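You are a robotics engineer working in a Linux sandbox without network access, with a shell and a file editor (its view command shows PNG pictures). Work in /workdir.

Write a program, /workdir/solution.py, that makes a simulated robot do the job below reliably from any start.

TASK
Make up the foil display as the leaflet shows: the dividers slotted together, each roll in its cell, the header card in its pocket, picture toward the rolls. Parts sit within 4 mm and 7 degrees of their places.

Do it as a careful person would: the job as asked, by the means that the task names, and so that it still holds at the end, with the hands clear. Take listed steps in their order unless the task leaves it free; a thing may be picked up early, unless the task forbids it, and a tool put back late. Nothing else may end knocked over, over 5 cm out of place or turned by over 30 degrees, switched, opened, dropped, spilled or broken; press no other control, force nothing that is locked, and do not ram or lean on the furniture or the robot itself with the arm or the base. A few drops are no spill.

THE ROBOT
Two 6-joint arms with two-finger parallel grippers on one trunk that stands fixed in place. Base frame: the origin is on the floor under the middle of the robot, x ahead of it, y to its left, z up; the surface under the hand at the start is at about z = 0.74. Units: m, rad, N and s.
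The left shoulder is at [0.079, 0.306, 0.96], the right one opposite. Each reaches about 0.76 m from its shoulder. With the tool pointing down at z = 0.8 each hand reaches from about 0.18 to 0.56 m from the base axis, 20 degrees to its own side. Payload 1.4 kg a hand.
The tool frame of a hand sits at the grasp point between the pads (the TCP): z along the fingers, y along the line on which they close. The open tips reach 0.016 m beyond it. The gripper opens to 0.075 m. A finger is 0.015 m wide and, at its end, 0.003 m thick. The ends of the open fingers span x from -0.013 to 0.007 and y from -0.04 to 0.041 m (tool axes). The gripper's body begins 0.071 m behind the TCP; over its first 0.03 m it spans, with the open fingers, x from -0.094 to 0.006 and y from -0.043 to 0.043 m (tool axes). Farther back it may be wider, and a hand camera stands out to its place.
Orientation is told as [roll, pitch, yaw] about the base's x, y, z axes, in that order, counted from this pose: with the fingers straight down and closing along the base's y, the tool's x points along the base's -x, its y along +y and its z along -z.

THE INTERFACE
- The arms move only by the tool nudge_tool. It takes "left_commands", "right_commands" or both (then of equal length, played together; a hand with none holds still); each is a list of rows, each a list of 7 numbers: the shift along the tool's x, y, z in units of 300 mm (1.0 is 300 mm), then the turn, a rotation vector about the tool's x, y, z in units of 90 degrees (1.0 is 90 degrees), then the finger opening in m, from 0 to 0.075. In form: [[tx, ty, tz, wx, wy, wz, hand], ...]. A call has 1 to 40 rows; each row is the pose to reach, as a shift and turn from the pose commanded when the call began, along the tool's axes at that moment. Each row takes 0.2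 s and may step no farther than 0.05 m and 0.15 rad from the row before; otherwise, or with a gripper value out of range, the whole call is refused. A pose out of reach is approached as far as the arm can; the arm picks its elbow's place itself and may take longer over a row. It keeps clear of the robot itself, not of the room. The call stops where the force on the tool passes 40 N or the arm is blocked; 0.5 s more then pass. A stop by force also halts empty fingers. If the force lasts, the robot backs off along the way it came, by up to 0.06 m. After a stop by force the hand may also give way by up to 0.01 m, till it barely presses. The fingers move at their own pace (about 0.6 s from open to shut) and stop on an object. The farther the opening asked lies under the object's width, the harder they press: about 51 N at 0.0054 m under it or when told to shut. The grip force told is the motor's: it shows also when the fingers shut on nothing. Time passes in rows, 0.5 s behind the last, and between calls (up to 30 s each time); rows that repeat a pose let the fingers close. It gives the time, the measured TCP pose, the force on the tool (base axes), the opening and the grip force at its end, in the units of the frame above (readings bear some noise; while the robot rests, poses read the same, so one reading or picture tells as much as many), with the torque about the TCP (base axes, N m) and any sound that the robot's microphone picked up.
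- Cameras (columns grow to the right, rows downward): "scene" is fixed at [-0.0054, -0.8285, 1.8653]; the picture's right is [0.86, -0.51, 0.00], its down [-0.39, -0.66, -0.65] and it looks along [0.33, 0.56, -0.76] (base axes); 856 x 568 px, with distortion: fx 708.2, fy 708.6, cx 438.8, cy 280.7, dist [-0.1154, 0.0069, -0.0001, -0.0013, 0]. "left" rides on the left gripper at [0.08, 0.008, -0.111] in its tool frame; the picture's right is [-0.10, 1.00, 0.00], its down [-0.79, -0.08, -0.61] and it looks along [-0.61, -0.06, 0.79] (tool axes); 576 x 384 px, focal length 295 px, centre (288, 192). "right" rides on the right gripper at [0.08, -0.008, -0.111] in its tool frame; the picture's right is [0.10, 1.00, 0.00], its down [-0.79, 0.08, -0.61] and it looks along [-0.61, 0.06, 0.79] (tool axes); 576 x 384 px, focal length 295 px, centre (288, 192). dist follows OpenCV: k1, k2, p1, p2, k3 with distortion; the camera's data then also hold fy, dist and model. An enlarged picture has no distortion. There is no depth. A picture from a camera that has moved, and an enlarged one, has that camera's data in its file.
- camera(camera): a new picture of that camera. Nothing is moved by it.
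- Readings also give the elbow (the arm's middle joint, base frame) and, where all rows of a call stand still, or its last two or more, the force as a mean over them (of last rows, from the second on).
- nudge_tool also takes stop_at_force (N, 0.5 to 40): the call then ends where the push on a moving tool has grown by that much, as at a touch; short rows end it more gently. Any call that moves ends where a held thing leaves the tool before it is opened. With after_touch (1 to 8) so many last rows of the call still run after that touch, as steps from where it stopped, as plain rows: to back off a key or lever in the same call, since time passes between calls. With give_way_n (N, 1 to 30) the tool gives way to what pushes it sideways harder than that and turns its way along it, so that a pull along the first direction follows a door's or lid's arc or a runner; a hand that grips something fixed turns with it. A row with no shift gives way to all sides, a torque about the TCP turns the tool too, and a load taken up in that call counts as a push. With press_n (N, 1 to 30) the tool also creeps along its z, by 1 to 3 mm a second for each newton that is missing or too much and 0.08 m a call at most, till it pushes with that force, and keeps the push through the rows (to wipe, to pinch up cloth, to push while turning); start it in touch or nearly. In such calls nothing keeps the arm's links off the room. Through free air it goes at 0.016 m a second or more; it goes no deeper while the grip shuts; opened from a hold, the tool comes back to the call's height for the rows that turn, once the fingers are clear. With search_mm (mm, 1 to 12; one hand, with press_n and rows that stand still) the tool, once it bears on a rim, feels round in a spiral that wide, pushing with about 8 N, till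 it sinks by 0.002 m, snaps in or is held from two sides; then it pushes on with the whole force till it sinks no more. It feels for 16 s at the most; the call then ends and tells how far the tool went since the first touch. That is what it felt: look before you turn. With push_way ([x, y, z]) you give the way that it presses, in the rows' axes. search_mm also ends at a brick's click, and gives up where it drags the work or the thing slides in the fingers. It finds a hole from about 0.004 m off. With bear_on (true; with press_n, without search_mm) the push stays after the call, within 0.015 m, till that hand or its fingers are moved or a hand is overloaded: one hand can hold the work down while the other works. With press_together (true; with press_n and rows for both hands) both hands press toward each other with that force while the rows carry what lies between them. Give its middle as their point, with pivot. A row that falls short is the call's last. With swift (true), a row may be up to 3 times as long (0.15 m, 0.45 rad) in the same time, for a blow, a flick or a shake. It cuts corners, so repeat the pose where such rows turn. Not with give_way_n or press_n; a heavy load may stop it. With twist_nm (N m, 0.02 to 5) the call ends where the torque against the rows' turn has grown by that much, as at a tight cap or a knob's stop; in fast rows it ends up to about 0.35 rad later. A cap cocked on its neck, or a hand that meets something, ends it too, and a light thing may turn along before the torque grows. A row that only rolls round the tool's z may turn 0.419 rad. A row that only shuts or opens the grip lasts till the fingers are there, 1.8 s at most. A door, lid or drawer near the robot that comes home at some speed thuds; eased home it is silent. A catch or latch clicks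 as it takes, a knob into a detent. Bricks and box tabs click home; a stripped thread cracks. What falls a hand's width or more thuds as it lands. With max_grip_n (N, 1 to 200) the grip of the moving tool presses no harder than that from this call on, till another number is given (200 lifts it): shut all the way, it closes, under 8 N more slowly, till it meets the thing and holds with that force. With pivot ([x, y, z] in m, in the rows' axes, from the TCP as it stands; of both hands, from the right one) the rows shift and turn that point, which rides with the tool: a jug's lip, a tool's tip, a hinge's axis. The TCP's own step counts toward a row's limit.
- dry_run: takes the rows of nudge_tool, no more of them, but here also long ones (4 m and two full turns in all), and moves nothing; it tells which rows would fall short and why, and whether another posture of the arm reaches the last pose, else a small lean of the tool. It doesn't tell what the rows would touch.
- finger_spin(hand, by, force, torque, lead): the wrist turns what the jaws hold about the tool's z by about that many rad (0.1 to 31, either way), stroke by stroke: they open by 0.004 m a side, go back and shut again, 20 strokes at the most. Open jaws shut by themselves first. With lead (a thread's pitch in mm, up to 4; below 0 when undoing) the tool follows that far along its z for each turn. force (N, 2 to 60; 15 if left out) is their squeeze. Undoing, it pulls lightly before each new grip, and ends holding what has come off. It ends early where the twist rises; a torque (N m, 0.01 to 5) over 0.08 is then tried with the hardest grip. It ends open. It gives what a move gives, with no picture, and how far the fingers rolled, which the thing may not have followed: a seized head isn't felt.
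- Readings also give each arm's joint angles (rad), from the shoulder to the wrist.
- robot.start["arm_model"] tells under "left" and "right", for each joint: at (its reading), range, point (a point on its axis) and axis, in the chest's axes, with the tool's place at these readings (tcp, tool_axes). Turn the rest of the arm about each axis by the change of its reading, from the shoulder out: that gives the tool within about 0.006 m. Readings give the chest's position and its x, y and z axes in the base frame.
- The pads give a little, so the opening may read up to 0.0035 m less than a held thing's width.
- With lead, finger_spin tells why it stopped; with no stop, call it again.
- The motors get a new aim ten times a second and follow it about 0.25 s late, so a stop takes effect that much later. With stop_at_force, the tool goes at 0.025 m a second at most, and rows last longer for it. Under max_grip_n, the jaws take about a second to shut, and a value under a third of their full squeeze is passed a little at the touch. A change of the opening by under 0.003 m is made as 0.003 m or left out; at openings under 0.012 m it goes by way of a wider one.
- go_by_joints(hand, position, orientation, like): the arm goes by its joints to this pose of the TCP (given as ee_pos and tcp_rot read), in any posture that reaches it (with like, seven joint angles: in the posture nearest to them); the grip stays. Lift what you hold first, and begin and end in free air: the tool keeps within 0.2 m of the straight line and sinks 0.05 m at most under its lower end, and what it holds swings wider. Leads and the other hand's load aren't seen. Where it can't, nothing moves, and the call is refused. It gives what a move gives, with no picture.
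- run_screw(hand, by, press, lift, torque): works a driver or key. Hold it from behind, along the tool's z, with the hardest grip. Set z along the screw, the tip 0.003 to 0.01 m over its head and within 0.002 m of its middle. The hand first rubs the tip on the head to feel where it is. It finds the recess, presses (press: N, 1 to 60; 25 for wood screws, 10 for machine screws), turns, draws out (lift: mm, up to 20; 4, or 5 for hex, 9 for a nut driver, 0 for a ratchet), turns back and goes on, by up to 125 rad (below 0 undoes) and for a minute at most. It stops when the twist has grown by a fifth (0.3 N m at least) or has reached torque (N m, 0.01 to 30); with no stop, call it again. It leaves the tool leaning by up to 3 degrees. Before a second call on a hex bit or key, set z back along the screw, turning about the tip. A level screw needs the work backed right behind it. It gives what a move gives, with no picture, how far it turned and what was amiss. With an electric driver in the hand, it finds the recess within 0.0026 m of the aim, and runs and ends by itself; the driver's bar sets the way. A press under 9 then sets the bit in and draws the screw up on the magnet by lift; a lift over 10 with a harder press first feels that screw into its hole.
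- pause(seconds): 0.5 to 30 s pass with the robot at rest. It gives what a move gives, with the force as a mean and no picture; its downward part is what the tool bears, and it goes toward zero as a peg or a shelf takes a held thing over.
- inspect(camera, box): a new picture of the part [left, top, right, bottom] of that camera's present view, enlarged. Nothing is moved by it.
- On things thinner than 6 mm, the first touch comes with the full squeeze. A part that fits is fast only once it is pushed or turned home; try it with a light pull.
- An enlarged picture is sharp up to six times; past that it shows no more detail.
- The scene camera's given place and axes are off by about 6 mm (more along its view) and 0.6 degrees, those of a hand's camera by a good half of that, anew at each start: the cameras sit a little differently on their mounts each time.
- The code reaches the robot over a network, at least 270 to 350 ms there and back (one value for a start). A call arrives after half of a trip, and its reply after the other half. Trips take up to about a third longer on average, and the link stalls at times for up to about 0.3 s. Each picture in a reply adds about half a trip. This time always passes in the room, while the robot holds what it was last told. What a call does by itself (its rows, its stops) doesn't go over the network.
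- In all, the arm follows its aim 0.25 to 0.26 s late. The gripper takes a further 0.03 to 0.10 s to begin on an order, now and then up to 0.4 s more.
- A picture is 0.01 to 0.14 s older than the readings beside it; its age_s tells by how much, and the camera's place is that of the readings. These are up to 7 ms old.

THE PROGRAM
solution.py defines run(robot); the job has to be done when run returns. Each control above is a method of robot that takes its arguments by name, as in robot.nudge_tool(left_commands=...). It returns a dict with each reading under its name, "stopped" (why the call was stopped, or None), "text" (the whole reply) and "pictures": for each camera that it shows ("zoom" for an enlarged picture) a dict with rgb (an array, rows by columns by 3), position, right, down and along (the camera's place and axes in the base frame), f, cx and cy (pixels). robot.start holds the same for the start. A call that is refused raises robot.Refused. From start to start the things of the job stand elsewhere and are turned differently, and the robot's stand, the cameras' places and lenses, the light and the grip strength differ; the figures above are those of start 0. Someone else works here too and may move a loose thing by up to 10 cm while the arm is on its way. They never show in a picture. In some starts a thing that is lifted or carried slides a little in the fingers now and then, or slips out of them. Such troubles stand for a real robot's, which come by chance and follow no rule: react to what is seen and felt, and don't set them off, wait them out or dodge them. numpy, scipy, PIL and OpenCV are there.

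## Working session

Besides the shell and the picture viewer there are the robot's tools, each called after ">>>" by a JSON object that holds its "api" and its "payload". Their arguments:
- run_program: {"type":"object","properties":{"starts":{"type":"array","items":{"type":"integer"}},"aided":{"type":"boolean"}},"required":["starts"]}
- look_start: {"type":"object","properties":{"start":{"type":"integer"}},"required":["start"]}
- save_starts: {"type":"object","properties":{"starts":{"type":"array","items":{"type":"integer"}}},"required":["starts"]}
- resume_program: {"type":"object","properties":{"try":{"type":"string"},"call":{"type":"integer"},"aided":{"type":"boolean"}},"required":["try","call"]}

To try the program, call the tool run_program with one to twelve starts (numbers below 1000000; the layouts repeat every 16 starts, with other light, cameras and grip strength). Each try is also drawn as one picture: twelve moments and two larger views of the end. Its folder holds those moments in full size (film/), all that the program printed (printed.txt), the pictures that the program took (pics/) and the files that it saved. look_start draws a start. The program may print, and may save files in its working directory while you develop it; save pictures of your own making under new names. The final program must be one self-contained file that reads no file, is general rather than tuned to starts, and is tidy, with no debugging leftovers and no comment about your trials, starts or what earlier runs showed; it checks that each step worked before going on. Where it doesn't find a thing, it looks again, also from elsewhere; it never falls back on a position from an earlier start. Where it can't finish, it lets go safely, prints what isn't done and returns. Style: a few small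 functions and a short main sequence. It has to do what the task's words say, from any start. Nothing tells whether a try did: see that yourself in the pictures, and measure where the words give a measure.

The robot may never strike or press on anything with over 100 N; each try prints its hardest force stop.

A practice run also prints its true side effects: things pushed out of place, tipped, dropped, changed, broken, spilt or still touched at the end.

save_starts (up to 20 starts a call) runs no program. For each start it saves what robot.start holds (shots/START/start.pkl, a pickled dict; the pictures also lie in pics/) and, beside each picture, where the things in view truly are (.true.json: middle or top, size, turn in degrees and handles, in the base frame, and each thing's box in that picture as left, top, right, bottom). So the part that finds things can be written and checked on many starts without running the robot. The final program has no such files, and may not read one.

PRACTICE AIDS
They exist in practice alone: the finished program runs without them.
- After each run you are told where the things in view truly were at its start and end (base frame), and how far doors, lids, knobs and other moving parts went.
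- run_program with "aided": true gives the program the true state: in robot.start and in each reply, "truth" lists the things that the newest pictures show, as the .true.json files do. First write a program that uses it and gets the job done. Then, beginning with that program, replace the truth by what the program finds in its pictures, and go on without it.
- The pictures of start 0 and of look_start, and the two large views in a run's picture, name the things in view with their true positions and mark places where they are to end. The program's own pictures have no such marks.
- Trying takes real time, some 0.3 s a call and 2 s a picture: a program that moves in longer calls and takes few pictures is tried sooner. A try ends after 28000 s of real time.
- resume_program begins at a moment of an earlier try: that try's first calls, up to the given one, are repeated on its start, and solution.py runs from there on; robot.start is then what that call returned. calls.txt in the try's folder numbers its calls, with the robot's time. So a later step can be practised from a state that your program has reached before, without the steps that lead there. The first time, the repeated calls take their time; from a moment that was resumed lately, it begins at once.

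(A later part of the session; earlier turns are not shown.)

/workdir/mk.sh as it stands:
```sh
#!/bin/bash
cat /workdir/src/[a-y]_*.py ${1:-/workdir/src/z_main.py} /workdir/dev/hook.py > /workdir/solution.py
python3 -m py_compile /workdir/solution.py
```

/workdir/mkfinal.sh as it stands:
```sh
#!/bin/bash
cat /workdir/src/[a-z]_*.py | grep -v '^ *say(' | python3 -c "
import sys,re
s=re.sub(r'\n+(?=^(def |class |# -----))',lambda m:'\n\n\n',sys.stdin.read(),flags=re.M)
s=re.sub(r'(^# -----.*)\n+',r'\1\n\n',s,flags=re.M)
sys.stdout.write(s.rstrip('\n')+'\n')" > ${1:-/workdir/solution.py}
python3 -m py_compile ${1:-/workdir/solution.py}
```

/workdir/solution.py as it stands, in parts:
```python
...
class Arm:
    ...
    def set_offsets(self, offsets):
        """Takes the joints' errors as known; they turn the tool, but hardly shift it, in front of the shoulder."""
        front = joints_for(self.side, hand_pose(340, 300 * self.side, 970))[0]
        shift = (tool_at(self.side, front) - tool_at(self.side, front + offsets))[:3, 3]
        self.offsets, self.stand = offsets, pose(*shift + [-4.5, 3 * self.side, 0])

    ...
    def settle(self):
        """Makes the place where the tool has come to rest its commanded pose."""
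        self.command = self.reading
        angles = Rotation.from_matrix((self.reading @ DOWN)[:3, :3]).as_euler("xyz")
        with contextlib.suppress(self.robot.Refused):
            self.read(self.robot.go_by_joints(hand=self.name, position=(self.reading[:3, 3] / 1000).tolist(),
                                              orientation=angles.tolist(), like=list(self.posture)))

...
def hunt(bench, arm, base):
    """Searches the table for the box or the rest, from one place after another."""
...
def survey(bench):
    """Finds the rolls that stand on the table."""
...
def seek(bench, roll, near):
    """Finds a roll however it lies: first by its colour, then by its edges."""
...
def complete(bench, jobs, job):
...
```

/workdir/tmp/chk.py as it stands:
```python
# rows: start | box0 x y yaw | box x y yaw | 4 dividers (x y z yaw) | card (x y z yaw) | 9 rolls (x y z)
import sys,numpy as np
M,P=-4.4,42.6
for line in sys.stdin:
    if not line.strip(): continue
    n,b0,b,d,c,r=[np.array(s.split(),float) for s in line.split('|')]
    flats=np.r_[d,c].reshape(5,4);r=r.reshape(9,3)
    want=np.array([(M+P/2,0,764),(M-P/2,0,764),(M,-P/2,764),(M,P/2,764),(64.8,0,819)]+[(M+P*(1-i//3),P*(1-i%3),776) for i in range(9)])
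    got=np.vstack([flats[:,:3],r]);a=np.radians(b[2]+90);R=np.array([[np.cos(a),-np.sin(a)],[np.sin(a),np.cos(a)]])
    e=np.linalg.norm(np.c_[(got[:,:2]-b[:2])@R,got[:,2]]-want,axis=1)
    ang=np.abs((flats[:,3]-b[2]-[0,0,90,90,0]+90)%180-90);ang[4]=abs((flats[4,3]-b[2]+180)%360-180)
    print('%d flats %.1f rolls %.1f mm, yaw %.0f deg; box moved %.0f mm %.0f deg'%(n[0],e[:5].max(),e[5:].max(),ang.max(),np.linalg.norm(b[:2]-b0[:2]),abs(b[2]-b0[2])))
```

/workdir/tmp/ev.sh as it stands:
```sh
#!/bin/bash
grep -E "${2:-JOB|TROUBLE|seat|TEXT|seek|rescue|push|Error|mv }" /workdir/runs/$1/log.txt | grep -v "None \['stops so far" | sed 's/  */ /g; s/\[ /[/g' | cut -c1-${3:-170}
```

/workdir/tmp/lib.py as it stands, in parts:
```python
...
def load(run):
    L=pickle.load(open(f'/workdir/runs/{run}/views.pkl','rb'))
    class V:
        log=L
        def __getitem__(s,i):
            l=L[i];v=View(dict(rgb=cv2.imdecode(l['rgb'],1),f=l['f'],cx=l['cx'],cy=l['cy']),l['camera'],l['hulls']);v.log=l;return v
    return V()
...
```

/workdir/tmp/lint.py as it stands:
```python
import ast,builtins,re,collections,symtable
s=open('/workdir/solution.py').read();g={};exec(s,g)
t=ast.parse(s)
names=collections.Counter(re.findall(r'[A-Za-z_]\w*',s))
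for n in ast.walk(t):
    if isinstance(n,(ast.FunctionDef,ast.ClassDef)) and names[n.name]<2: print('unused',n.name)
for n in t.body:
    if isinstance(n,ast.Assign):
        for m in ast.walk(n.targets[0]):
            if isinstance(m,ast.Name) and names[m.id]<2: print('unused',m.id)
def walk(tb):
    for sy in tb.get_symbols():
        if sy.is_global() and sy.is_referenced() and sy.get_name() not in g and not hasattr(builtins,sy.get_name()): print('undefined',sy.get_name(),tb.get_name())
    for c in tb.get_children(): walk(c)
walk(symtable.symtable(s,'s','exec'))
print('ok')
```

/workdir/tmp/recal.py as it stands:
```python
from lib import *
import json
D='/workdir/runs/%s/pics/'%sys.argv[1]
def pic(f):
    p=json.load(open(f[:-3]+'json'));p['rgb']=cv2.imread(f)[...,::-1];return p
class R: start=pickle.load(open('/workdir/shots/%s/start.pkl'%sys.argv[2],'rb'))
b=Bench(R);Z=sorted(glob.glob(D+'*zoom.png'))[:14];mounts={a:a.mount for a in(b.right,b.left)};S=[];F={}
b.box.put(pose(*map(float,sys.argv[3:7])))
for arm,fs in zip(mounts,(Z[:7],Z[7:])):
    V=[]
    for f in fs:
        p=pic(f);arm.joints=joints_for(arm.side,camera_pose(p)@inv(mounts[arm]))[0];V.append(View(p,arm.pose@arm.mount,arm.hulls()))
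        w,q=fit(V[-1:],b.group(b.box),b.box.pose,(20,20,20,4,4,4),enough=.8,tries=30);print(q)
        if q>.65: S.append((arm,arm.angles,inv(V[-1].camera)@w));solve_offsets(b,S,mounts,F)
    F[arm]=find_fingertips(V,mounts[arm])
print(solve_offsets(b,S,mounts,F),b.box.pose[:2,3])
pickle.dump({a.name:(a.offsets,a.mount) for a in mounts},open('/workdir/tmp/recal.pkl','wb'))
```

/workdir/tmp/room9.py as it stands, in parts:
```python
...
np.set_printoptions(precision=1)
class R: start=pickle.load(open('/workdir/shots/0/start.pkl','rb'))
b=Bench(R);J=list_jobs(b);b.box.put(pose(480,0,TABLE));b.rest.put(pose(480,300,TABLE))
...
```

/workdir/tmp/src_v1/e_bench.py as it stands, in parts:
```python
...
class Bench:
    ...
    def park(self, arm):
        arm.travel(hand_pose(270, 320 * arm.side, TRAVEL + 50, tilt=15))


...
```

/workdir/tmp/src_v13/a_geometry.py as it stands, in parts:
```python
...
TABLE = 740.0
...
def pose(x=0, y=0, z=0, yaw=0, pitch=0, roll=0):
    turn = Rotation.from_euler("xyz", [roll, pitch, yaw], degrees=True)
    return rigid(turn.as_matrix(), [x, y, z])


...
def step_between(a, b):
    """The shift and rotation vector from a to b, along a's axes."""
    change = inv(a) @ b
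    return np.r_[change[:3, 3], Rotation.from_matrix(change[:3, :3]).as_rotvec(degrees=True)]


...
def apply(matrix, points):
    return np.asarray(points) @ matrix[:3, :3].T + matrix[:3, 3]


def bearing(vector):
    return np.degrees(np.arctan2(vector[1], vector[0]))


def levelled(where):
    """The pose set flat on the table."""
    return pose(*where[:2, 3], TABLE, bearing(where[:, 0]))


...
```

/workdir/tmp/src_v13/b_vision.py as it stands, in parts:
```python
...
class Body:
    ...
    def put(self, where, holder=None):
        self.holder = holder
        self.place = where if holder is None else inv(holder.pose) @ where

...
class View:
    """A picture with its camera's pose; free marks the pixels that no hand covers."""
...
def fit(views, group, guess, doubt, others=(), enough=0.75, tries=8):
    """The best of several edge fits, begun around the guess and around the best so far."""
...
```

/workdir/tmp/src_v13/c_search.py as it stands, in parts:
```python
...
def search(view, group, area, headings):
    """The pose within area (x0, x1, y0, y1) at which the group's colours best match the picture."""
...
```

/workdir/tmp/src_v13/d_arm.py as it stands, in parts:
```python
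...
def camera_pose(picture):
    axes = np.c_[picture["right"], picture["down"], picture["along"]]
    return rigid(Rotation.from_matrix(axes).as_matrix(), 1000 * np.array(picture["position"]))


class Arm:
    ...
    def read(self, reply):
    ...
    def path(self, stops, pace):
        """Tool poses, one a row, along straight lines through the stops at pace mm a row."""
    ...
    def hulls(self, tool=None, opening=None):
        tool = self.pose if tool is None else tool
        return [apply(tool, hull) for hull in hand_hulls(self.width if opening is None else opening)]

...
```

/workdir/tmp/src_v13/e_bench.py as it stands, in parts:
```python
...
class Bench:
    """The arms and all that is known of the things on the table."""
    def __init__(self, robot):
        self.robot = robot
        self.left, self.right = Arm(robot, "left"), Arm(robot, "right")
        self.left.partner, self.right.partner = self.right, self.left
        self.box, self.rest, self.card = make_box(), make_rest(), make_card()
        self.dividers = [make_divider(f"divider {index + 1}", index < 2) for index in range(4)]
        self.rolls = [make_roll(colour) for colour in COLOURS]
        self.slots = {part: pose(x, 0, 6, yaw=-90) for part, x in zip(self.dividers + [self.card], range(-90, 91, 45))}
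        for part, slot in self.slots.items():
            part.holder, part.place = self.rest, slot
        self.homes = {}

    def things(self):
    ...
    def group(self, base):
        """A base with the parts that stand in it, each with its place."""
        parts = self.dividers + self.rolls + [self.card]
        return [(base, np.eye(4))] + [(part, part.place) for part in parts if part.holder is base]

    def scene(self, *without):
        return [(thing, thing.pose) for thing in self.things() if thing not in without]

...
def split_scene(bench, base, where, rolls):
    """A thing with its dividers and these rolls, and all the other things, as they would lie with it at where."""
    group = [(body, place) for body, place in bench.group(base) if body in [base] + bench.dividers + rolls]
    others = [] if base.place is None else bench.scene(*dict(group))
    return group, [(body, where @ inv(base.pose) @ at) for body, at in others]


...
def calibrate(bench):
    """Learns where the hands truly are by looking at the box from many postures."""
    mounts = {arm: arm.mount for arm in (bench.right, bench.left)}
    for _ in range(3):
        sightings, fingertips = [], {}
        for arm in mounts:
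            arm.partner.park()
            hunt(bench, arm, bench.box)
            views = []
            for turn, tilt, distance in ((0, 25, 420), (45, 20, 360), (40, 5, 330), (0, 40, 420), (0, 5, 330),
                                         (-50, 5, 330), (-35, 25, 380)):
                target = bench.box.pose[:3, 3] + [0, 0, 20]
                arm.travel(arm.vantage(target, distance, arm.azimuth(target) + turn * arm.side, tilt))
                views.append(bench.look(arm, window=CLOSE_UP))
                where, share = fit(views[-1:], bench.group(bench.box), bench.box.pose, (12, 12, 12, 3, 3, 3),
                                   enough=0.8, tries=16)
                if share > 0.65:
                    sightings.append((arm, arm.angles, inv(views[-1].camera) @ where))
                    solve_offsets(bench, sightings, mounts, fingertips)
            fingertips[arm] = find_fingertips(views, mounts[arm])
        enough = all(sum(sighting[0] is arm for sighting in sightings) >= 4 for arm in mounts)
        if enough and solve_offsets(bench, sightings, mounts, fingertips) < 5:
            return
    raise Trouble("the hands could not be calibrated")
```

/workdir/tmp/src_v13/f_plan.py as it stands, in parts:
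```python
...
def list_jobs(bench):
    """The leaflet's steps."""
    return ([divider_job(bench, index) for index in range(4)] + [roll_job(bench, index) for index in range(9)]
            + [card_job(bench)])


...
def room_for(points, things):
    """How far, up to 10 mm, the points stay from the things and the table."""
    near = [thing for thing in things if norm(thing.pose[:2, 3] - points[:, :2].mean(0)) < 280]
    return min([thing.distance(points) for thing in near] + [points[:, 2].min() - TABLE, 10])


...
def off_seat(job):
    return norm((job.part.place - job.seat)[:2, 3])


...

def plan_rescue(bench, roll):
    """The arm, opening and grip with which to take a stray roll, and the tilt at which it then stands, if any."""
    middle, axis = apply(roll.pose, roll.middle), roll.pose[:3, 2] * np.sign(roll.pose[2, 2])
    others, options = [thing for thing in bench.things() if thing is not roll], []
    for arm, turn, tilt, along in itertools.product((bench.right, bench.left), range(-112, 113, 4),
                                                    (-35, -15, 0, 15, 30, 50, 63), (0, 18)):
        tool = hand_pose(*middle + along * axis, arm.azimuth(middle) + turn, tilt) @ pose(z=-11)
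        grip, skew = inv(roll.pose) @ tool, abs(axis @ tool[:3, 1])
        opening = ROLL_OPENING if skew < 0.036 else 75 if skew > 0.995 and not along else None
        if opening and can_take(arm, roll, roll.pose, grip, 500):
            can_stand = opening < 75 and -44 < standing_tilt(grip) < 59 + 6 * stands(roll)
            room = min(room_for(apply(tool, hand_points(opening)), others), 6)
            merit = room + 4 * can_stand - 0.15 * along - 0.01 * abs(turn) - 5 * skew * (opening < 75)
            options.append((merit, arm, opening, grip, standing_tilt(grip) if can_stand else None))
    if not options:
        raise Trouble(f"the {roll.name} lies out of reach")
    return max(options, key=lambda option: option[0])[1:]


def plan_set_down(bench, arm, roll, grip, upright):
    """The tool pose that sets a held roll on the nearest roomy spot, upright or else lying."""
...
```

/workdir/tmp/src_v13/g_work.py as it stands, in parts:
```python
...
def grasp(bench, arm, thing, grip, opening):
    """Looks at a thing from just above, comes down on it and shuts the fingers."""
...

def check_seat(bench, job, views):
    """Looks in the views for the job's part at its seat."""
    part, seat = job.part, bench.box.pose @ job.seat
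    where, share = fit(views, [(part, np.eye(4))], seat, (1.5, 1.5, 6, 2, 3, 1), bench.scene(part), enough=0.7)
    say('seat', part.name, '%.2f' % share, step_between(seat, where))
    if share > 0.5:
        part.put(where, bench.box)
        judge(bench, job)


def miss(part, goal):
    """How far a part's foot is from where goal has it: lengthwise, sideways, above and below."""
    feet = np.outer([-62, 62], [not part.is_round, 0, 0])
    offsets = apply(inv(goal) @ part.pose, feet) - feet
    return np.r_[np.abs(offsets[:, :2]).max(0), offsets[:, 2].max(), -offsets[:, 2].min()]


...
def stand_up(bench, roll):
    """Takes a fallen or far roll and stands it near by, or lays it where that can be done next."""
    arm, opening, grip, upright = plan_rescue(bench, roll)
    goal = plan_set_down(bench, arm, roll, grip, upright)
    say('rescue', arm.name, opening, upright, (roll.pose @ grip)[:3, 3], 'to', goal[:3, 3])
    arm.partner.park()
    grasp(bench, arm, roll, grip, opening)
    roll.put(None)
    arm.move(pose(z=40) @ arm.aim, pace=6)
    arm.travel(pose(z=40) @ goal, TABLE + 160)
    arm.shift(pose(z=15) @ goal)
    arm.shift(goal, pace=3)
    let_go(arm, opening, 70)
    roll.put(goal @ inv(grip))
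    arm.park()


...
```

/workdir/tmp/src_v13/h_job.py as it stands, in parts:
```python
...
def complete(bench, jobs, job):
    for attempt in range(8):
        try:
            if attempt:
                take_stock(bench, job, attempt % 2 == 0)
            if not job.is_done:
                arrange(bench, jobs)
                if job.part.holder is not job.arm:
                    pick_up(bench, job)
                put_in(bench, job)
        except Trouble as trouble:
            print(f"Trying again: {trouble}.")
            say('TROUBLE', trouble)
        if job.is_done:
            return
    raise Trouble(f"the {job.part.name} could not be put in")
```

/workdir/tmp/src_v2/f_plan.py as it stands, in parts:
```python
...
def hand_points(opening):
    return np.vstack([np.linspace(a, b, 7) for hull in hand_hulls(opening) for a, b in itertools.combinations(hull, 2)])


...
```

```bash
cd /workdir; python3 - <<'E'
p='src/f_plan.py';s=open(p).read()
s=s.replace('''def plan_rescue(bench, roll):''','''def overreach(points, middle):
    """How far the points stick out past a far roll, low down where the leaflet may stand."""
    return max((points[:, 0] - 0.6 * (points[:, 2] - TABLE)).max() - max(middle[0] + 20, 630), 0)


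def plan_rescue(bench, roll):''')
old='''            room = min(room_for(apply(tool, hand_points(opening)), others), 6)
            merit = room + 4 * can_stand - 0.15 * along - 0.01 * abs(turn) - 5 * skew * (opening < 75)
'''
assert old in s
s=s.replace(old,'''            hand = apply(tool, hand_points(opening))
            room = min(room_for(hand, others), 6) - 0.05 * overreach(hand, middle)
            merit = room + 4 * can_stand - 0.15 * along - 0.01 * abs(turn) - 5 * skew * (opening < 75)
            merit -= 3 * sum(norm(step_between(failed, tool)) < 25 for failed in bench.failed_grips)
''')
open(p,'w').write(s)
p='src/e_bench.py';s=open(p).read()
s=s.replace("        self.homes = {}\n","        self.homes, self.failed_grips = {}, []\n");open(p,'w').write(s)
p='src/g_work.py';s=open(p).read()
old='''    goal = plan_set_down(bench, arm, roll, grip, upright)
    say('rescue', arm.name, opening, upright, (roll.pose @ grip)[:3, 3], 'to', goal[:3, 3])
    arm.partner.park()
    grasp(bench, arm, roll, grip, opening)
'''
assert old in s
s=s.replace(old,'''    arm.partner.park()
    try:
        goal = plan_set_down(bench, arm, roll, grip, upright)
        say('rescue', arm.name, opening, upright, (roll.pose @ grip)[:3, 3], (roll.pose @ grip)[:3, 2], 'to', goal[:3, 3])
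        grasp(bench, arm, roll, grip, opening)
    except Trouble:
        bench.failed_grips.append(roll.pose @ grip)
        raise
''')
open(p,'w').write(s)
p='src/h_job.py';s=open(p).read()
s=s.replace("for attempt in range(8):","for attempt in range(14):");open(p,'w').write(s)
E
cd tmp; export OMP_NUM_THREADS=1; (python3 recal.py 077_start137 137 447 -25 740 -35 | tail -1) &
cat > endchk.py <<'E'
from lib import *
import json,os
class R: start=pickle.load(open('/workdir/shots/0/start.pkl','rb'))
for run in sys.argv[1:]:
    b=Bench(R);J=list_jobs(b)
    for j in J: j.part.holder,j.part.place=b.box,j.seat
    num=lambda f:int(os.path.basename(f).split('_')[0])
    def view(f):
        p=json.load(open(f[:-3]+'json'));p['rgb']=cv2.imread(f)[...,::-1];c=camera_pose(p);return View(p,c,b.left.hulls(c@inv(b.left.mount),75))
    D='/workdir/runs/%s/pics/'%run;v=view(max(glob.glob(D+'*left.png'),key=num));V=[view(f) for f in sorted(glob.glob(D+'*zoom.png'),key=num)[-2:]]
    g,s=search(v,b.group(b.box),(270,700,-200,200),range(-64,65,8))
    for k,v in enumerate(V):
        w,q=fit([v],b.group(b.box),g,(20,20,20,5,5,5),tries=20,enough=.8);b.box.put(w if k==0 else b.box.pose)
        gr,ot=split_scene(b,b.box,w,[]);w,q=fit([v],gr,w,(2,2,2,.6,.6,.6),ot)
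        if k==0:b.box.put(levelled(w))
        v.camera=b.box.pose@inv(w)@v.camera
    seat=b.box.pose@J[-1].seat;w,q=fit(V,[(b.card,np.eye(4))],seat,(1.5,1.5,6,2,3,1),b.scene(b.card),enough=.7);b.card.put(w,b.box)
    print(run,'box',b.box.pose[:2,3],bearing(b.box.pose[:,0]),'card',q,step_between(seat,w),miss(b.card,seat),apply(inv(seat)@w,b.card.middle)-b.card.middle)
    o=[]
    for j in J[4:13]:
        w,q=fit(V,[(j.part,np.eye(4))],b.box.pose@j.seat,(2,2,.5,.2,.2,1),b.scene(j.part),enough=.8,tries=4);j.part.put(w,b.box);o.append('%.1f(%.2f)'%(off_seat(j),q))
    print(*o);cv2.imwrite('e_%s.png'%run[-3:],cv2.resize(V[-1].rgb[::-1,::-1,::-1],(500,int(500*V[-1].rgb.shape[0]/V[-1].rgb.shape[1]))))
E
python3 endchk.py 077_start135 077_start134; wait; python3 - <<'E'
import glob,os
P=sorted(int(os.path.basename(f).split('_')[0]) for f in glob.glob('/workdir/runs/077_start137/pics/*.png'))[3:]
L=[l.split() for l in open('/workdir/runs/077_start137/calls.txt') if l.split()[-1] in('camera','inspect')]
print(len(P),len(L),[(p,l[0]) for p,l in zip(P,L) if 795<p<885])
E
```

```text
1.5307853313786381 [445.64 -25.35]
077_start135 box [448.02  18.38] -4.5458857561011445 card 0.8796680497925311 [-0.11 -0.47  4.77  1.84  0.24  0.22] [ 0.11  0.71  5.02 -4.52] [ 0.21 -2.88  4.73]
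1.7(0.89) 1.4(0.81) 2.3(0.91) 1.5(0.85) 1.2(0.74) 2.6(0.90) 1.7(0.88) 1.5(0.79) 1.3(0.87)
077_start134 box [454.35   3.18] -13.74622719096556 card 0.879245283018868 [-0.24 -0.68 -0.09  1.64  0.1  -0.06] [0.24 0.74 0.02 0.19] [-0.12 -2.82 -0.12]
0.8(0.81) 0.9(0.66) 2.0(0.65) 1.5(0.91) 1.2(0.67) 2.7(0.79) 1.0(0.88) 2.3(0.91) 1.5(0.72)
477 477 [(799, '739'), (821, '760'), (824, '763'), (827, '766'), (832, '771'), (833, '772'), (836, '775'), (837, '776'), (840, '779'), (841, '780'), (844, '783'), (845, '784'), (848, '787'), (849, '788'), (853, '791'), (854, '792'), (857, '795'), (858, '796'), (861, '799'), (862, '800'), (865, '803'), (866, '804'), (869, '807'), (872, '810'), (873, '811'), (876, '814'), (877, '815'), (881, '819')][ WARN:0@30.232] global loadsave.cpp:1063 imwrite_ Unsupported depth image for selected encoder is fallbacked to CV_8U.
```

View /workdir/tmp/e_134.png

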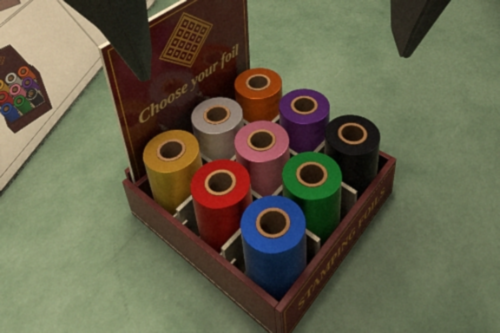

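```bash
cd /workdir; python3 - <<'E'
p='src/g_work.py';s=open(p).read()
s=s.replace('''def check_seat(bench, job, views):
    """Looks in the views for the job's part at its seat."""''','''def check_seat(bench, job, views, rise=6):
    """Looks in the views for the job's part at its seat, or about rise above it."""''').replace("seat, (1.5, 1.5, 6, 2, 3, 1), bench","seat, (1.5, 1.5, rise, 2, 3, 1), bench")
open(p,'w').write(s)
p='src/z_main.py';s=open(p).read()
s=s.replace("check_seat(bench, job, views)","check_seat(bench, job, views, rise=0.5)");open(p,'w').write(s)
E
cat > dev/x35.py <<'E'

def run(robot):
    st=dict(robot.start);st['pictures']={n:robot.r.camera(camera=n)['pictures'][n] for n in('left','right')};robot.start=st
    bench=Bench(robot);jobs=list_jobs(bench)
    for a in(bench.left,bench.right): a.settle();o,a.mount=pickle.load(open('/workdir/tmp/recal.pkl','rb'))[a.name];a.set_offsets(o)
    for j in jobs[:8]: j.is_done=True;j.part.holder,j.part.place=bench.box,j.seat
    bench.right.park();hunt(bench,bench.left,bench.box);hunt(bench,bench.left,bench.rest);bench.left.park()
    survey(bench);seek(bench,jobs[8].part,(580,-50));complete(bench,jobs,jobs[8])
    bench.left.park();bench.right.park()
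E
./mk.sh dev/x35.py; cd tmp; python3 -c "exec(open('../solution.py').read())"; sed -i 's/(1.5,1.5,6,2,3,1)/(1.5,1.5,.5,2,3,1)/' endchk.py; python3 endchk.py 077_start135 2>/dev/null | head -1
```

```text
077_start135 box [448.02  18.38] -4.5458857561011445 card 0.8941176470588236 [-0.14 -0.33  0.02  1.83  0.26  0.21] [0.15 0.56 0.29 0.26] [ 0.2  -2.72 -0.02]
```

>>> {"api": "resume_program", "payload": {"try": "077_start137", "call": 813, "aided": true}}

```text
start 137: the program ran to its end; ended at 2001 s after 334 calls; force stops 0; side effects: none; picture: runs/079_start137/film.png
truly, at the start (base frame, m): display box middle [0.447, -0.025, 0.762], turned -125.0 degrees; slotted divider middle [0.313, 0.302, 0.766], turned -116.0 degrees; slotted divider middle [0.353, 0.282, 0.766], turned -116.0 degrees; slotted divider middle [0.394, 0.263, 0.766], turned -116.0 degrees; slotted divider middle [0.434, 0.243, 0.766], turned -116.0 degrees; header card middle [0.473, 0.225, 0.821], turned -116.0 degrees; gold foil roll middle [0.488, -0.353, 0.772], turned -76.0 degrees; silver foil roll middle [0.391, -0.158, 0.772], turned -93.0 degrees; orange foil roll middle [0.566, -0.25, 0.772], turned -76.0 degrees; red foil roll middle [0.285, -0.312, 0.772], turned -67.0 degrees; pink foil roll middle [0.583, -0.05, 0.772], turned -118.0 degrees; purple foil roll middle [0.578, -0.163, 0.772], turned -68.0 degrees; blue foil roll middle [0.299, -0.222, 0.772], turned -98.0 degrees; green foil roll middle [0.662, -0.225, 0.772], turned -64.0 degrees; black foil roll middle [0.461, -0.181, 0.772], turned -118.0 degrees; small letter t block middle [0.37, 0.54, 0.752], turned -98.0 degrees
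truly, at the end (base frame, m): display box middle [0.376, 0.02, 0.762], turned -90.0 degrees; slotted divider middle [0.393, 0.02, 0.764], turned 90.0 degrees; slotted divider middle [0.351, 0.02, 0.764], turned 90.0 degrees; slotted divider middle [0.372, -0.001, 0.764], turned 0.0 degrees; slotted divider middle [0.372, 0.041, 0.764], turned 1.0 degrees; header card middle [0.472, 0.228, 0.821], turned -115.0 degrees; gold foil roll middle [0.414, 0.063, 0.776], turned -24.0 degrees; silver foil roll middle [0.412, 0.023, 0.776], turned 15.0 degrees; orange foil roll middle [0.413, -0.024, 0.776], turned -66.0 degrees; red foil roll middle [0.372, 0.063, 0.776], turned 31.0 degrees; pink foil roll middle [0.373, 0.02, 0.776], turned 2.0 degrees; purple foil roll middle [0.578, -0.163, 0.772], turned -68.0 degrees; blue foil roll middle [0.299, -0.222, 0.772], turned -98.0 degrees; green foil roll middle [0.662, -0.225, 0.772], turned -64.0 degrees; black foil roll middle [0.462, -0.181, 0.772], turned -118.0 degrees; slotted rest middle [0.394, 0.264, 0.749], turned -115.0 degrees
Trying again: something slipped from the left hand.
Trying again: something slipped from the right hand.
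```

```bash
cd /workdir; tmp/ev.sh $(ls runs | tail -1) "seek|survey|rescue|grasped|seat|TROUBLE|TEXT|Error|mv " 220
```

```text
[48] survey 18 pin:- pur:2 blu:4 gre:2 bla:9
[59] seek pink roll [598.1 -39.8 765. ] 0.66 [613.9 -36.9 760.3] [10. -0.4 -0. ] [('pink foil', array([619., -36., 758.]), -93.0, 90)] close 0.91 0.89 True True
[68] grasped header card w 2.3 [-1.4 0.1 -2.7 -0.3 0.4 0.4]
[70] mv l 2 to [456. 246.5 858.1] miss [10.2 -8.8 -0.5] dj [0.2 0. 0.1 -2.7 -1.8 -0.1] span 418 F [1.8 -2.7 1.8] w 2.3 j [5.9 35.6 84.4 66.1 71.3 -108.6]
[76] rescue left 54 -39.87898481381247 [605.5 -36.4 767.3] [0.8 -0. -0.6] to [340. -100. 782.8]
[82] mv l 10 to [612.4 -30.1 766.8] miss [-5.8 -5.7 11.5] dj [0.2 -1.6 -0.4 2.9 -1.6 -0.1] span 484 F [0.5 -0.2 21.9] w 54.1 j [35.9 70.7 53.4 9.3 114.6 24.4]
[83] mv l 8 to [614.3 -27. 756.9] miss [-7.7 -8.4 17.8] dj [0.2 -2.5 -0.4 4.2 -2.8 -0.4] span 483 F [-3.5 0.7 32.3] w 54.1 j [35.7 71.7 54.2 6.9 115.5 24.9]
[84] mv l 10 to [615.2 -25.5 753.3] miss [-9.1 -9.8 16.5] dj [0.2 -2.2 -1.2 5.3 -3.7 -0.7] span 483 F [-5.5 2.6 33.5] w 54.1 j [35.8 72.2 54.3 6.1 116.3 25.1]
[85] TEXT stopped in row 2 (left hand): the held thing left the tool; the commanded pose is now the measured one ['stopped in row 2 (left hand): the held thing left the tool; the commanded pose is now the measured one']
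[86] TROUBLE something slipped from the left hand
[103] seat pink roll 0.15 [0.2 0.3 -6.2 -1. 2.3 -0. ]
[141] survey 18 pin:- pur:2 blu:4 gre:5 bla:9
[152] seek pink roll [611.6 -51.7 765. ] 0.72 [629.3 -44.4 760. ] [-10. 0.5 0.2] [('pink foil', array([634., -42., 758.]), -92.0, 90)] close 0.90 0.91 True True
[161] grasped box w 3.7 [0.6 0.4 -2.5 0. 0.3 0.1]
[171] rescue right 54 -38.86183379444316 [620.9 -43.8 767.1] [0.8 -0.1 -0.6] to [490. -280. 782.9]
[178] grasped pink roll w 35.0 [0.7 -0.9 -0.6 0.4 0.1 -0.1]
[194] grasped pink roll w 35.9 [-2.4 0.9 0.2 0.1 -0.3 0.1]
[200] TEXT stopped in row 6 (right hand): the held thing left the tool; the commanded pose is now the measured one ['stopped in row 6 (right hand): the held thing left the tool; the commanded pose is now the measured one
[201] TROUBLE something slipped from the right hand
[218] seat pink roll 0.15 [0.4 0.5 -5.3 -1. 3.2 0. ]
[256] survey 18 pin:- pur:4 blu:4 gre:5 bla:4
[267] seek pink roll [514.8 -234.5 765. ] 0.80 [523.7 -228.8 759.4] [5.2 8.6 -0.2] [('pink foil', array([528., -225., 758.]), 151.0, 90)] close 0.95 0.95 True True
[267] rescue right 54 -38.63856741876588 [519.6 -236.1 766.4] [0.4 0.7 -0.6] to [490. -280. 783.1]
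[274] grasped pink roll w 35.2 [-1. 1. 0.8 -0.3 -0.2 -0.2]
[290] grasped pink roll w 35.0 [-0.9 -0.6 0.5 0.4 -0.2 0.1]
[328] seat pink roll 0.78 [0.7 -0.5 0.3 0.6 0.5 0. ]
```

```bash
cd /workdir; ./mkfinal.sh; cp solution.py tmp/final_v6.py; rm -rf tmp/src_v14; cp -r src tmp/src_v14; awk 'length>120' solution.py; grep -n "say(\|_STATE\|truth\|open(\|pickle" solution.py; cd tmp; python3 lint.py; diff final_v5.py final_v6.py
```

```text
unused run
ok
796c796
<         self.homes = {}
---
>         self.homes, self.failed_grips = {}, []
1243a1244,1248
> def overreach(points, middle):
>     """How far the points stick out past a far roll, low down where the leaflet may stand."""
>     return max((points[:, 0] - 0.6 * (points[:, 2] - TABLE)).max() - max(middle[0] + 20, 630), 0)
> 
> 
1255c1260,1261
<             room = min(room_for(apply(tool, hand_points(opening)), others), 6)
---
>             hand = apply(tool, hand_points(opening))
>             room = min(room_for(hand, others), 6) - 0.05 * overreach(hand, middle)
1256a1263
>             merit -= 3 * sum(norm(step_between(failed, tool)) < 25 for failed in bench.failed_grips)
1516,1517c1523,1524
< def check_seat(bench, job, views):
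<     """Looks in the views for the job's part at its seat."""
---
> def check_seat(bench, job, views, rise=6):
>     """Looks in the views for the job's part at its seat, or about rise above it."""
1519c1526
<     where, share = fit(views, [(part, np.eye(4))], seat, (1.5, 1.5, 6, 2, 3, 1), bench.scene(part), enough=0.7)
---
>     where, share = fit(views, [(part, np.eye(4))], seat, (1.5, 1.5, rise, 2, 3, 1), bench.scene(part), enough=0.7)
1631d1637
<     goal = plan_set_down(bench, arm, roll, grip, upright)
1633c1639,1644
<     grasp(bench, arm, roll, grip, opening)
---
>     try:
>         goal = plan_set_down(bench, arm, roll, grip, upright)
>         grasp(bench, arm, roll, grip, opening)
>     except Trouble:
>         bench.failed_grips.append(roll.pose @ grip)
>         raise
1728c1739
<     for attempt in range(8):
---
>     for attempt in range(14):
1749c1760
<         check_seat(bench, job, views)
---
>         check_seat(bench, job, views, rise=0.5)
```

>>> {"api": "run_program", "payload": {"starts": [139,140,142,143]}}

```text
start 139: the program ran to its end; ended at 1586 s after 809 calls; force stops 0; side effects: none; picture: runs/080_start139/film.png
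truly, at the start (base frame, m): display box middle [0.51, 0.069, 0.762], turned -102.0 degrees; slotted divider middle [0.412, 0.279, 0.766], turned -63.0 degrees; slotted divider middle [0.452, 0.299, 0.766], turned -63.0 degrees; slotted divider middle [0.492, 0.32, 0.766], turned -63.0 degrees; slotted divider middle [0.532, 0.34, 0.766], turned -63.0 degrees; header card middle [0.57, 0.36, 0.821], turned -63.0 degrees; gold foil roll middle [0.476, -0.269, 0.772], turned -88.0 degrees; silver foil roll middle [0.385, -0.12, 0.772], turned -70.0 degrees; orange foil roll middle [0.624, -0.081, 0.772], turned -70.0 degrees; red foil roll middle [0.373, -0.275, 0.772], turned -86.0 degrees; pink foil roll middle [0.636, 0.002, 0.772], turned -96.0 degrees; purple foil roll middle [0.532, -0.147, 0.772], turned -79.0 degrees; blue foil roll middle [0.29, -0.122, 0.772], turned -96.0 degrees; green foil roll middle [0.626, -0.21, 0.772], turned -55.0 degrees; black foil roll middle [0.472, -0.141, 0.772], turned -85.0 degrees; slotted rest middle [0.492, 0.32, 0.749], turned -63.0 degrees
truly, at the end (base frame, m): display box middle [0.504, 0.07, 0.762], turned -98.0 degrees; slotted divider middle [0.52, 0.068, 0.764], turned -98.0 degrees; slotted divider middle [0.478, 0.073, 0.764], turned -99.0 degrees; slotted divider middle [0.496, 0.049, 0.764], turned -7.0 degrees; slotted divider middle [0.503, 0.091, 0.764], turned -7.0 degrees; header card middle [0.567, 0.061, 0.819], turned -98.0 degrees; gold foil roll middle [0.548, 0.108, 0.776], turned -55.0 degrees; silver foil roll middle [0.541, 0.065, 0.776], turned -62.0 degrees; orange foil roll middle [0.536, 0.022, 0.776], turned -52.0 degrees; red foil roll middle [0.506, 0.112, 0.776], turned -48.0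 degrees; pink foil roll middle [0.5, 0.069, 0.776], turned -91.0 degrees; purple foil roll middle [0.494, 0.028, 0.776], turned -60.0 degrees; blue foil roll middle [0.463, 0.12, 0.776], turned -106.0 degrees; green foil roll middle [0.457, 0.075, 0.776], turned -25.0 degrees; black foil roll middle [0.451, 0.034, 0.776], turned -67.0 degrees; slotted rest middle [0.488, 0.313, 0.749], turned -64.0 degrees
Trying again: the pink roll is not where it was.
The display is made up.

start 140: the program ran to its end; ended at 1531 s after 789 calls; force stops 0; side effects: none; picture: runs/080_start140/film.png
truly, at the start (base frame, m): display box middle [0.474, 0.005, 0.762], turned -90.0 degrees; slotted divider middle [0.438, 0.303, 0.766], turned -76.0 degrees; slotted divider middle [0.482, 0.314, 0.766], turned -76.0 degrees; slotted divider middle [0.526, 0.325, 0.766], turned -76.0 degrees; slotted divider middle [0.569, 0.336, 0.766], turned -76.0 degrees; header card middle [0.61, 0.347, 0.821], turned -76.0 degrees; gold foil roll middle [0.447, -0.254, 0.772], turned -103.0 degrees; silver foil roll middle [0.356, -0.113, 0.772], turned -78.0 degrees; orange foil roll middle [0.539, -0.198, 0.772], turned -80.0 degrees; red foil roll middle [0.32, -0.263, 0.772], turned -80.0 degrees; pink foil roll middle [0.628, 0.019, 0.772], turned -102.0 degrees; purple foil roll middle [0.458, -0.189, 0.772], turned -108.0 degrees; blue foil roll middle [0.369, -0.177, 0.772], turned -98.0 degrees; green foil roll middle [0.629, -0.219, 0.772], turned -126.0 degrees; black foil roll middle [0.504, -0.113, 0.772], turned -61.0 degrees; slotted rest middle [0.526, 0.325, 0.749], turned -76.0 degrees
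truly, at the end (base frame, m): display box middle [0.444, 0.0, 0.762], turned -77.0 degrees; slotted divider middle [0.461, 0.004, 0.764], turned -77.0 degrees; slotted divider middle [0.419, -0.005, 0.764], turned -77.0 degrees; slotted divider middle [0.445, -0.021, 0.764], turned 13.0 degrees; slotted divider middle [0.435, 0.02, 0.764], turned 12.0 degrees; header card middle [0.506, 0.015, 0.819], turned -76.0 degrees; gold foil roll middle [0.47, 0.051, 0.776], turned -40.0 degrees; silver foil roll middle [0.48, 0.008, 0.776], turned -92.0 degrees; orange foil roll middle [0.492, -0.034, 0.776], turned -30.0 degrees; red foil roll middle [0.429, 0.041, 0.776], turned -49.0 degrees; pink foil roll middle [0.441, -0.001, 0.776], turned -76.0 degrees; purple foil roll middle [0.452, -0.042, 0.776], turned -69.0 degrees; blue foil roll middle [0.389, 0.032, 0.776], turned -60.0 degrees; green foil roll middle [0.398, -0.011, 0.776], turned -76.0 degrees; black foil roll middle [0.406, -0.053, 0.776], turned -21.0 degrees; slotted rest middle [0.522, 0.316, 0.749], turned -77.0 degrees
The display is made up.

start 142: the program ran to its end; ended at 2601 s after 1258 calls; force stops 0; side effects: none; picture: runs/080_start142/film.png
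truly, at the start (base frame, m): display box middle [0.578, 0.012, 0.762], turned -117.0 degrees; slotted divider middle [0.418, 0.285, 0.766], turned -119.0 degrees; slotted divider middle [0.458, 0.263, 0.766], turned -119.0 degrees; slotted divider middle [0.497, 0.241, 0.766], turned -119.0 degrees; slotted divider middle [0.536, 0.22, 0.766], turned -119.0 degrees; header card middle [0.574, 0.199, 0.821], turned -119.0 degrees; gold foil roll middle [0.532, -0.343, 0.772], turned -117.0 degrees; silver foil roll middle [0.367, -0.155, 0.772], turned -114.0 degrees; orange foil roll middle [0.705, -0.119, 0.772], turned -86.0 degrees; red foil roll middle [0.365, -0.244, 0.772], turned -95.0 degrees; pink foil roll middle [0.645, -0.141, 0.772], turned -74.0 degrees; purple foil roll middle [0.609, -0.244, 0.772], turned -91.0 degrees; blue foil roll middle [0.47, -0.252, 0.772], turned -62.0 degrees; green foil roll middle [0.672, -0.286, 0.772], turned -96.0 degrees; black foil roll middle [0.518, -0.175, 0.772], turned -105.0 degrees; slotted rest middle [0.497, 0.241, 0.749], turned -119.0 degrees
truly, at the end (base frame, m): display box middle [0.576, 0.021, 0.762], turned -117.0 degrees; slotted divider middle [0.591, 0.013, 0.764], turned 63.0 degrees; slotted divider middle [0.554, 0.033, 0.764], turned 63.0 degrees; slotted divider middle [0.563, 0.004, 0.764], turned -27.0 degrees; slotted divider middle [0.582, 0.042, 0.764], turned -30.0 degrees; header card middle [0.634, -0.008, 0.819], turned -117.0 degrees; gold foil roll middle [0.629, 0.043, 0.776], turned 147.0 degrees; silver foil roll middle [0.608, 0.004, 0.776], turned -122.0 degrees; orange foil roll middle [0.591, -0.033, 0.776], turned -87.0 degrees; red foil roll middle [0.593, 0.06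, 0.776], turned -87.0 degrees; pink foil roll middle [0.572, 0.023, 0.776], turned -55.0 degrees; purple foil roll middle [0.553, -0.014, 0.776], turned -76.0 degrees; blue foil roll middle [0.556, 0.081, 0.776], turned -32.0 degrees; green foil roll middle [0.536, 0.042, 0.776], turned -98.0 degrees; black foil roll middle [0.516, 0.003, 0.776], turned -104.0 degrees; slotted rest middle [0.487, 0.249, 0.749], turned -118.0 degrees
Trying again: something slipped from the right hand.
Trying again: something slipped from the right hand.
Trying again: something slipped from the right hand.
The display is made up.

start 143: the program ran to its end; ended at 1441 s after 689 calls; force stops 0; side effects: none; picture: runs/080_start143/film.png
truly, at the start (base frame, m): display box middle [0.444, -0.084, 0.762], turned -110.0 degrees; slotted divider middle [0.394, 0.256, 0.766], turned -109.0 degrees; slotted divider middle [0.437, 0.241, 0.766], turned -109.0 degrees; slotted divider middle [0.479, 0.227, 0.766], turned -109.0 degrees; slotted divider middle [0.522, 0.212, 0.766], turned -109.0 degrees; header card middle [0.562, 0.198, 0.821], turned -109.0 degrees; gold foil roll middle [0.451, -0.378, 0.772], turned -80.0 degrees; silver foil roll middle [0.303, -0.12, 0.772], turned -80.0 degrees; orange foil roll middle [0.576, -0.266, 0.772], turned -78.0 degrees; red foil roll middle [0.304, -0.239, 0.772], turned -71.0 degrees; pink foil roll middle [0.586, -0.185, 0.772], turned -85.0 degrees; purple foil roll middle [0.452, -0.317, 0.772], turned -91.0 degrees; blue foil roll middle [0.371, -0.31, 0.772], turned -98.0 degrees; green foil roll middle [0.636, -0.377, 0.772], turned -64.0 degrees; black foil roll middle [0.46, -0.256, 0.772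], turned -65.0 degrees; small letter t block middle [0.37, 0.49, 0.752], turned -98.0 degrees
truly, at the end (base frame, m): display box middle [0.435, -0.084, 0.762], turned -108.0 degrees; slotted divider middle [0.451, -0.09, 0.764], turned -108.0 degrees; slotted divider middle [0.41, -0.076, 0.764], turned -108.0 degrees; slotted divider middle [0.424, -0.103, 0.764], turned -20.0 degrees; slotted divider middle [0.437, -0.062, 0.764], turned -19.0 degrees; header card middle [0.494, -0.104, 0.819], turned -108.0 degrees; gold foil roll middle [0.484, -0.057, 0.776], turned 12.0 degrees; silver foil roll middle [0.472, -0.096, 0.776], turned -88.0 degrees; orange foil roll middle [0.456, -0.137, 0.776], turned -58.0 degrees; red foil roll middle [0.443, -0.042, 0.776], turned -95.0 degrees; pink foil roll middle [0.429, -0.082, 0.776], turned -66.0 degrees; purple foil roll middle [0.418, -0.123, 0.776], turned -112.0 degrees; blue foil roll middle [0.404, -0.028, 0.776], turned -70.0 degrees; green foil roll middle [0.391, -0.068, 0.776], turned -33.0 degrees; black foil roll middle [0.375, -0.11, 0.776], turned -42.0 degrees; slotted rest middle [0.471, 0.228, 0.749], turned -111.0 degrees
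The display is made up.
```

```bash
cd /workdir; cat > tmp/rows080.txt <<'E'
139|510 69 -102|504 70 -98|520 68 764 -98 478 73 764 -99 496 49 764 -7 503 91 764 -7|567 61 819 -98|548 108 776 541 65 776 536 22 776 506 112 776 500 69 776 494 28 776 463 120 776 457 75 776 451 34 776
140|474 5 -90|444 0 -77|461 4 764 -77 419 -5 764 -77 445 -21 764 13 435 20 764 12|506 15 819 -76|470 51 776 480 8 776 492 -34 776 429 41 776 441 -1 776 452 -42 776 389 32 776 398 -11 776 406 -53 776
142|578 12 -117|576 21 -117|591 13 764 63 554 33 764 63 563 4 764 -27 582 42 764 -30|634 -8 819 -117|629 43 776 608 4 776 591 -33 776 593 60 776 572 23 776 553 -14 776 556 81 776 536 42 776 516 3 776
143|444 -84 -110|435 -84 -108|451 -90 764 -108 410 -76 764 -108 424 -103 764 -20 437 -62 764 -19|494 -104 819 -108|484 -57 776 472 -96 776 456 -137 776 443 -42 776 429 -82 776 418 -123 776 404 -28 776 391 -68 776 375 -110 776
E
python3 tmp/chk.py < tmp/rows080.txt; cmp solution.py tmp/final_v6.py; ps aux --sort=-%cpu | head -4 | cut -c1-150
```

```text
139 flats 1.2 rolls 1.7 mm, yaw 1 deg; box moved 6 mm 4 deg
140 flats 1.2 rolls 2.7 mm, yaw 1 deg; box moved 30 mm 13 deg
142 flats 1.0 rolls 2.6 mm, yaw 3 deg; box moved 9 mm 0 deg
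143 flats 2.6 rolls 2.3 mm, yaw 2 deg; box moved 9 mm 2 deg
USER       PID %CPU %MEM    VSZ   RSS TTY      STAT START   TIME COMMAND
root         1  0.6  0.3  64892 12964 ?        S<Ll 07:02   1:30 /process_api --firecracker-init --addr 0.0.0.0:2024 --max-ws-buffer-size 32768 --bloc
root      5516  0.4  0.0      0     0 ?        I    10:10   0:16 [kdamond.0]
```

>>> {"api": "run_program", "payload": {"starts": [153,144]}}

```text
start 153: the program ran to its end; ended at 1740 s after 924 calls; force stops 0; side effects: none; picture: runs/081_start153/film.png
truly, at the start (base frame, m): display box middle [0.447, -0.025, 0.762], turned -125.0 degrees; slotted divider middle [0.313, 0.302, 0.766], turned -116.0 degrees; slotted divider middle [0.353, 0.282, 0.766], turned -116.0 degrees; slotted divider middle [0.394, 0.263, 0.766], turned -116.0 degrees; slotted divider middle [0.434, 0.243, 0.766], turned -116.0 degrees; header card middle [0.473, 0.225, 0.821], turned -116.0 degrees; gold foil roll middle [0.488, -0.353, 0.772], turned -76.0 degrees; silver foil roll middle [0.391, -0.158, 0.772], turned -93.0 degrees; orange foil roll middle [0.566, -0.25, 0.772], turned -76.0 degrees; red foil roll middle [0.285, -0.312, 0.772], turned -67.0 degrees; pink foil roll middle [0.583, -0.05, 0.772], turned -118.0 degrees; purple foil roll middle [0.578, -0.163, 0.772], turned -68.0 degrees; blue foil roll middle [0.299, -0.222, 0.772], turned -98.0 degrees; green foil roll middle [0.662, -0.225, 0.772], turned -64.0 degrees; black foil roll middle [0.461, -0.181, 0.772], turned -118.0 degrees; slotted rest middle [0.394, 0.263, 0.749], turned -116.0 degrees
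truly, at the end (base frame, m): display box middle [0.438, -0.019, 0.762], turned -123.0 degrees; slotted divider middle [0.452, -0.028, 0.764], turned 56.0 degrees; slotted divider middle [0.417, -0.004, 0.764], turned 57.0 degrees; slotted divider middle [0.422, -0.034, 0.764], turned -34.0 degrees; slotted divider middle [0.446, 0.002, 0.764], turned -33.0 degrees; header card middle [0.493, -0.054, 0.819], turned -123.0 degrees; gold foil roll middle [0.495, -0.004, 0.776], turned -55.0 degrees; silver foil roll middle [0.472, -0.04, 0.776], turned -106.0 degrees; orange foil roll middle [0.447, -0.077, 0.776], turned -70.0 degrees; red foil roll middle [0.46, 0.019, 0.776], turned -3.0 degrees; pink foil roll middle [0.434, -0.018, 0.776], turned -131.0 degrees; purple foil roll middle [0.413, -0.051, 0.776], turned -72.0 degrees; blue foil roll middle [0.423, 0.043, 0.776], turned 45.0 degrees; green foil roll middle [0.399, 0.006, 0.776], turned -61.0 degrees; black foil roll middle [0.377, -0.028, 0.776], turned -124.0 degrees; slotted rest middle [0.393, 0.264, 0.749], turned -116.0 degrees
Trying again: something slipped from the right hand.
Trying again: something slipped from the right hand.
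The display is made up.

start 144: the program ran to its end; ended at 1659 s after 786 calls; force stops 0; side effects: none; picture: runs/081_start144/film.png
truly, at the start (base frame, m): display box middle [0.467, -0.068, 0.762], turned -76.0 degrees; slotted divider middle [0.436, 0.237, 0.766], turned -94.0 degrees; slotted divider middle [0.481, 0.233, 0.766], turned -94.0 degrees; slotted divider middle [0.526, 0.23, 0.766], turned -94.0 degrees; slotted divider middle [0.571, 0.227, 0.766], turned -94.0 degrees; header card middle [0.613, 0.224, 0.821], turned -94.0 degrees; gold foil roll middle [0.456, -0.346, 0.772], turned -104.0 degrees; silver foil roll middle [0.386, -0.201, 0.772], turned -101.0 degrees; orange foil roll middle [0.628, -0.21, 0.772], turned -84.0 degrees; red foil roll middle [0.331, -0.389, 0.772], turned -82.0 degrees; pink foil roll middle [0.608, -0.15, 0.772], turned -75.0 degrees; purple foil roll middle [0.545, -0.216, 0.772], turned -58.0 degrees; blue foil roll middle [0.311, -0.168, 0.772], turned -101.0 degrees; green foil roll middle [0.596, -0.386, 0.772], turned -122.0 degrees; black foil roll middle [0.45, -0.208, 0.772], turned -118.0 degrees; small letter t block middle [0.37, 0.49, 0.752], turned -98.0 degrees
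truly, at the end (base frame, m): display box middle [0.443, -0.078, 0.762], turned -74.0 degrees; slotted divider middle [0.46, -0.074, 0.764], turned -74.0 degrees; slotted divider middle [0.419, -0.086, 0.764], turned -73.0 degrees; slotted divider middle [0.445, -0.101, 0.764], turned 16.0 degrees; slotted divider middle [0.434, -0.06, 0.764], turned 15.0 degrees; header card middle [0.505, -0.06, 0.819], turned -74.0 degrees; gold foil roll middle [0.469, -0.026, 0.776], turned -34.0 degrees; silver foil roll middle [0.482, -0.068, 0.776], turned -58.0 degrees; orange foil roll middle [0.493, -0.108, 0.776], turned -36.0 degrees; red foil roll middle [0.426, -0.04, 0.776], turned 0.0 degrees; pink foil roll middle [0.441, -0.08, 0.776], turned -26.0 degrees; purple foil roll middle [0.45, -0.122, 0.776], turned -3.0 degrees; blue foil roll middle [0.386, -0.049, 0.776], turned -66.0 degrees; green foil roll middle [0.399, -0.089, 0.776], turned -54.0 degrees; black foil roll middle [0.411, -0.134, 0.776], turned -71.0 degrees; small letter t block middle [0.37, 0.49, 0.752], turned -98.0 degrees
Trying again: the header card does not go in.
The display is made up.
```

```bash
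cd /workdir; cat > tmp/rows081.txt <<'E'
153|447 -25 -125|438 -19 -123|452 -28 764 56 417 -4 764 57 422 -34 764 -34 446 2 764 -33|493 -54 819 -123|495 -4 776 472 -40 776 447 -77 776 460 19 776 434 -18 776 413 -51 776 423 43 776 399 6 776 377 -28 776
144|467 -68 -76|443 -78 -74|460 -74 764 -74 419 -86 764 -73 445 -101 764 16 434 -60 764 15|505 -60 819 -74|469 -26 776 482 -68 776 493 -108 776 426 -40 776 441 -80 776 450 -122 776 386 -49 776 399 -89 776 411 -134 776
E
python3 tmp/chk.py < tmp/rows081.txt; cmp solution.py tmp/final_v6.py && cmp solution.py runs/081_start144/solution.py && echo same; wc -l solution.py
```

```text
153 flats 1.1 rolls 2.5 mm, yaw 1 deg; box moved 11 mm 2 deg
144 flats 1.7 rolls 2.5 mm, yaw 1 deg; box moved 26 mm 2 deg
same
1793 solution.py
```

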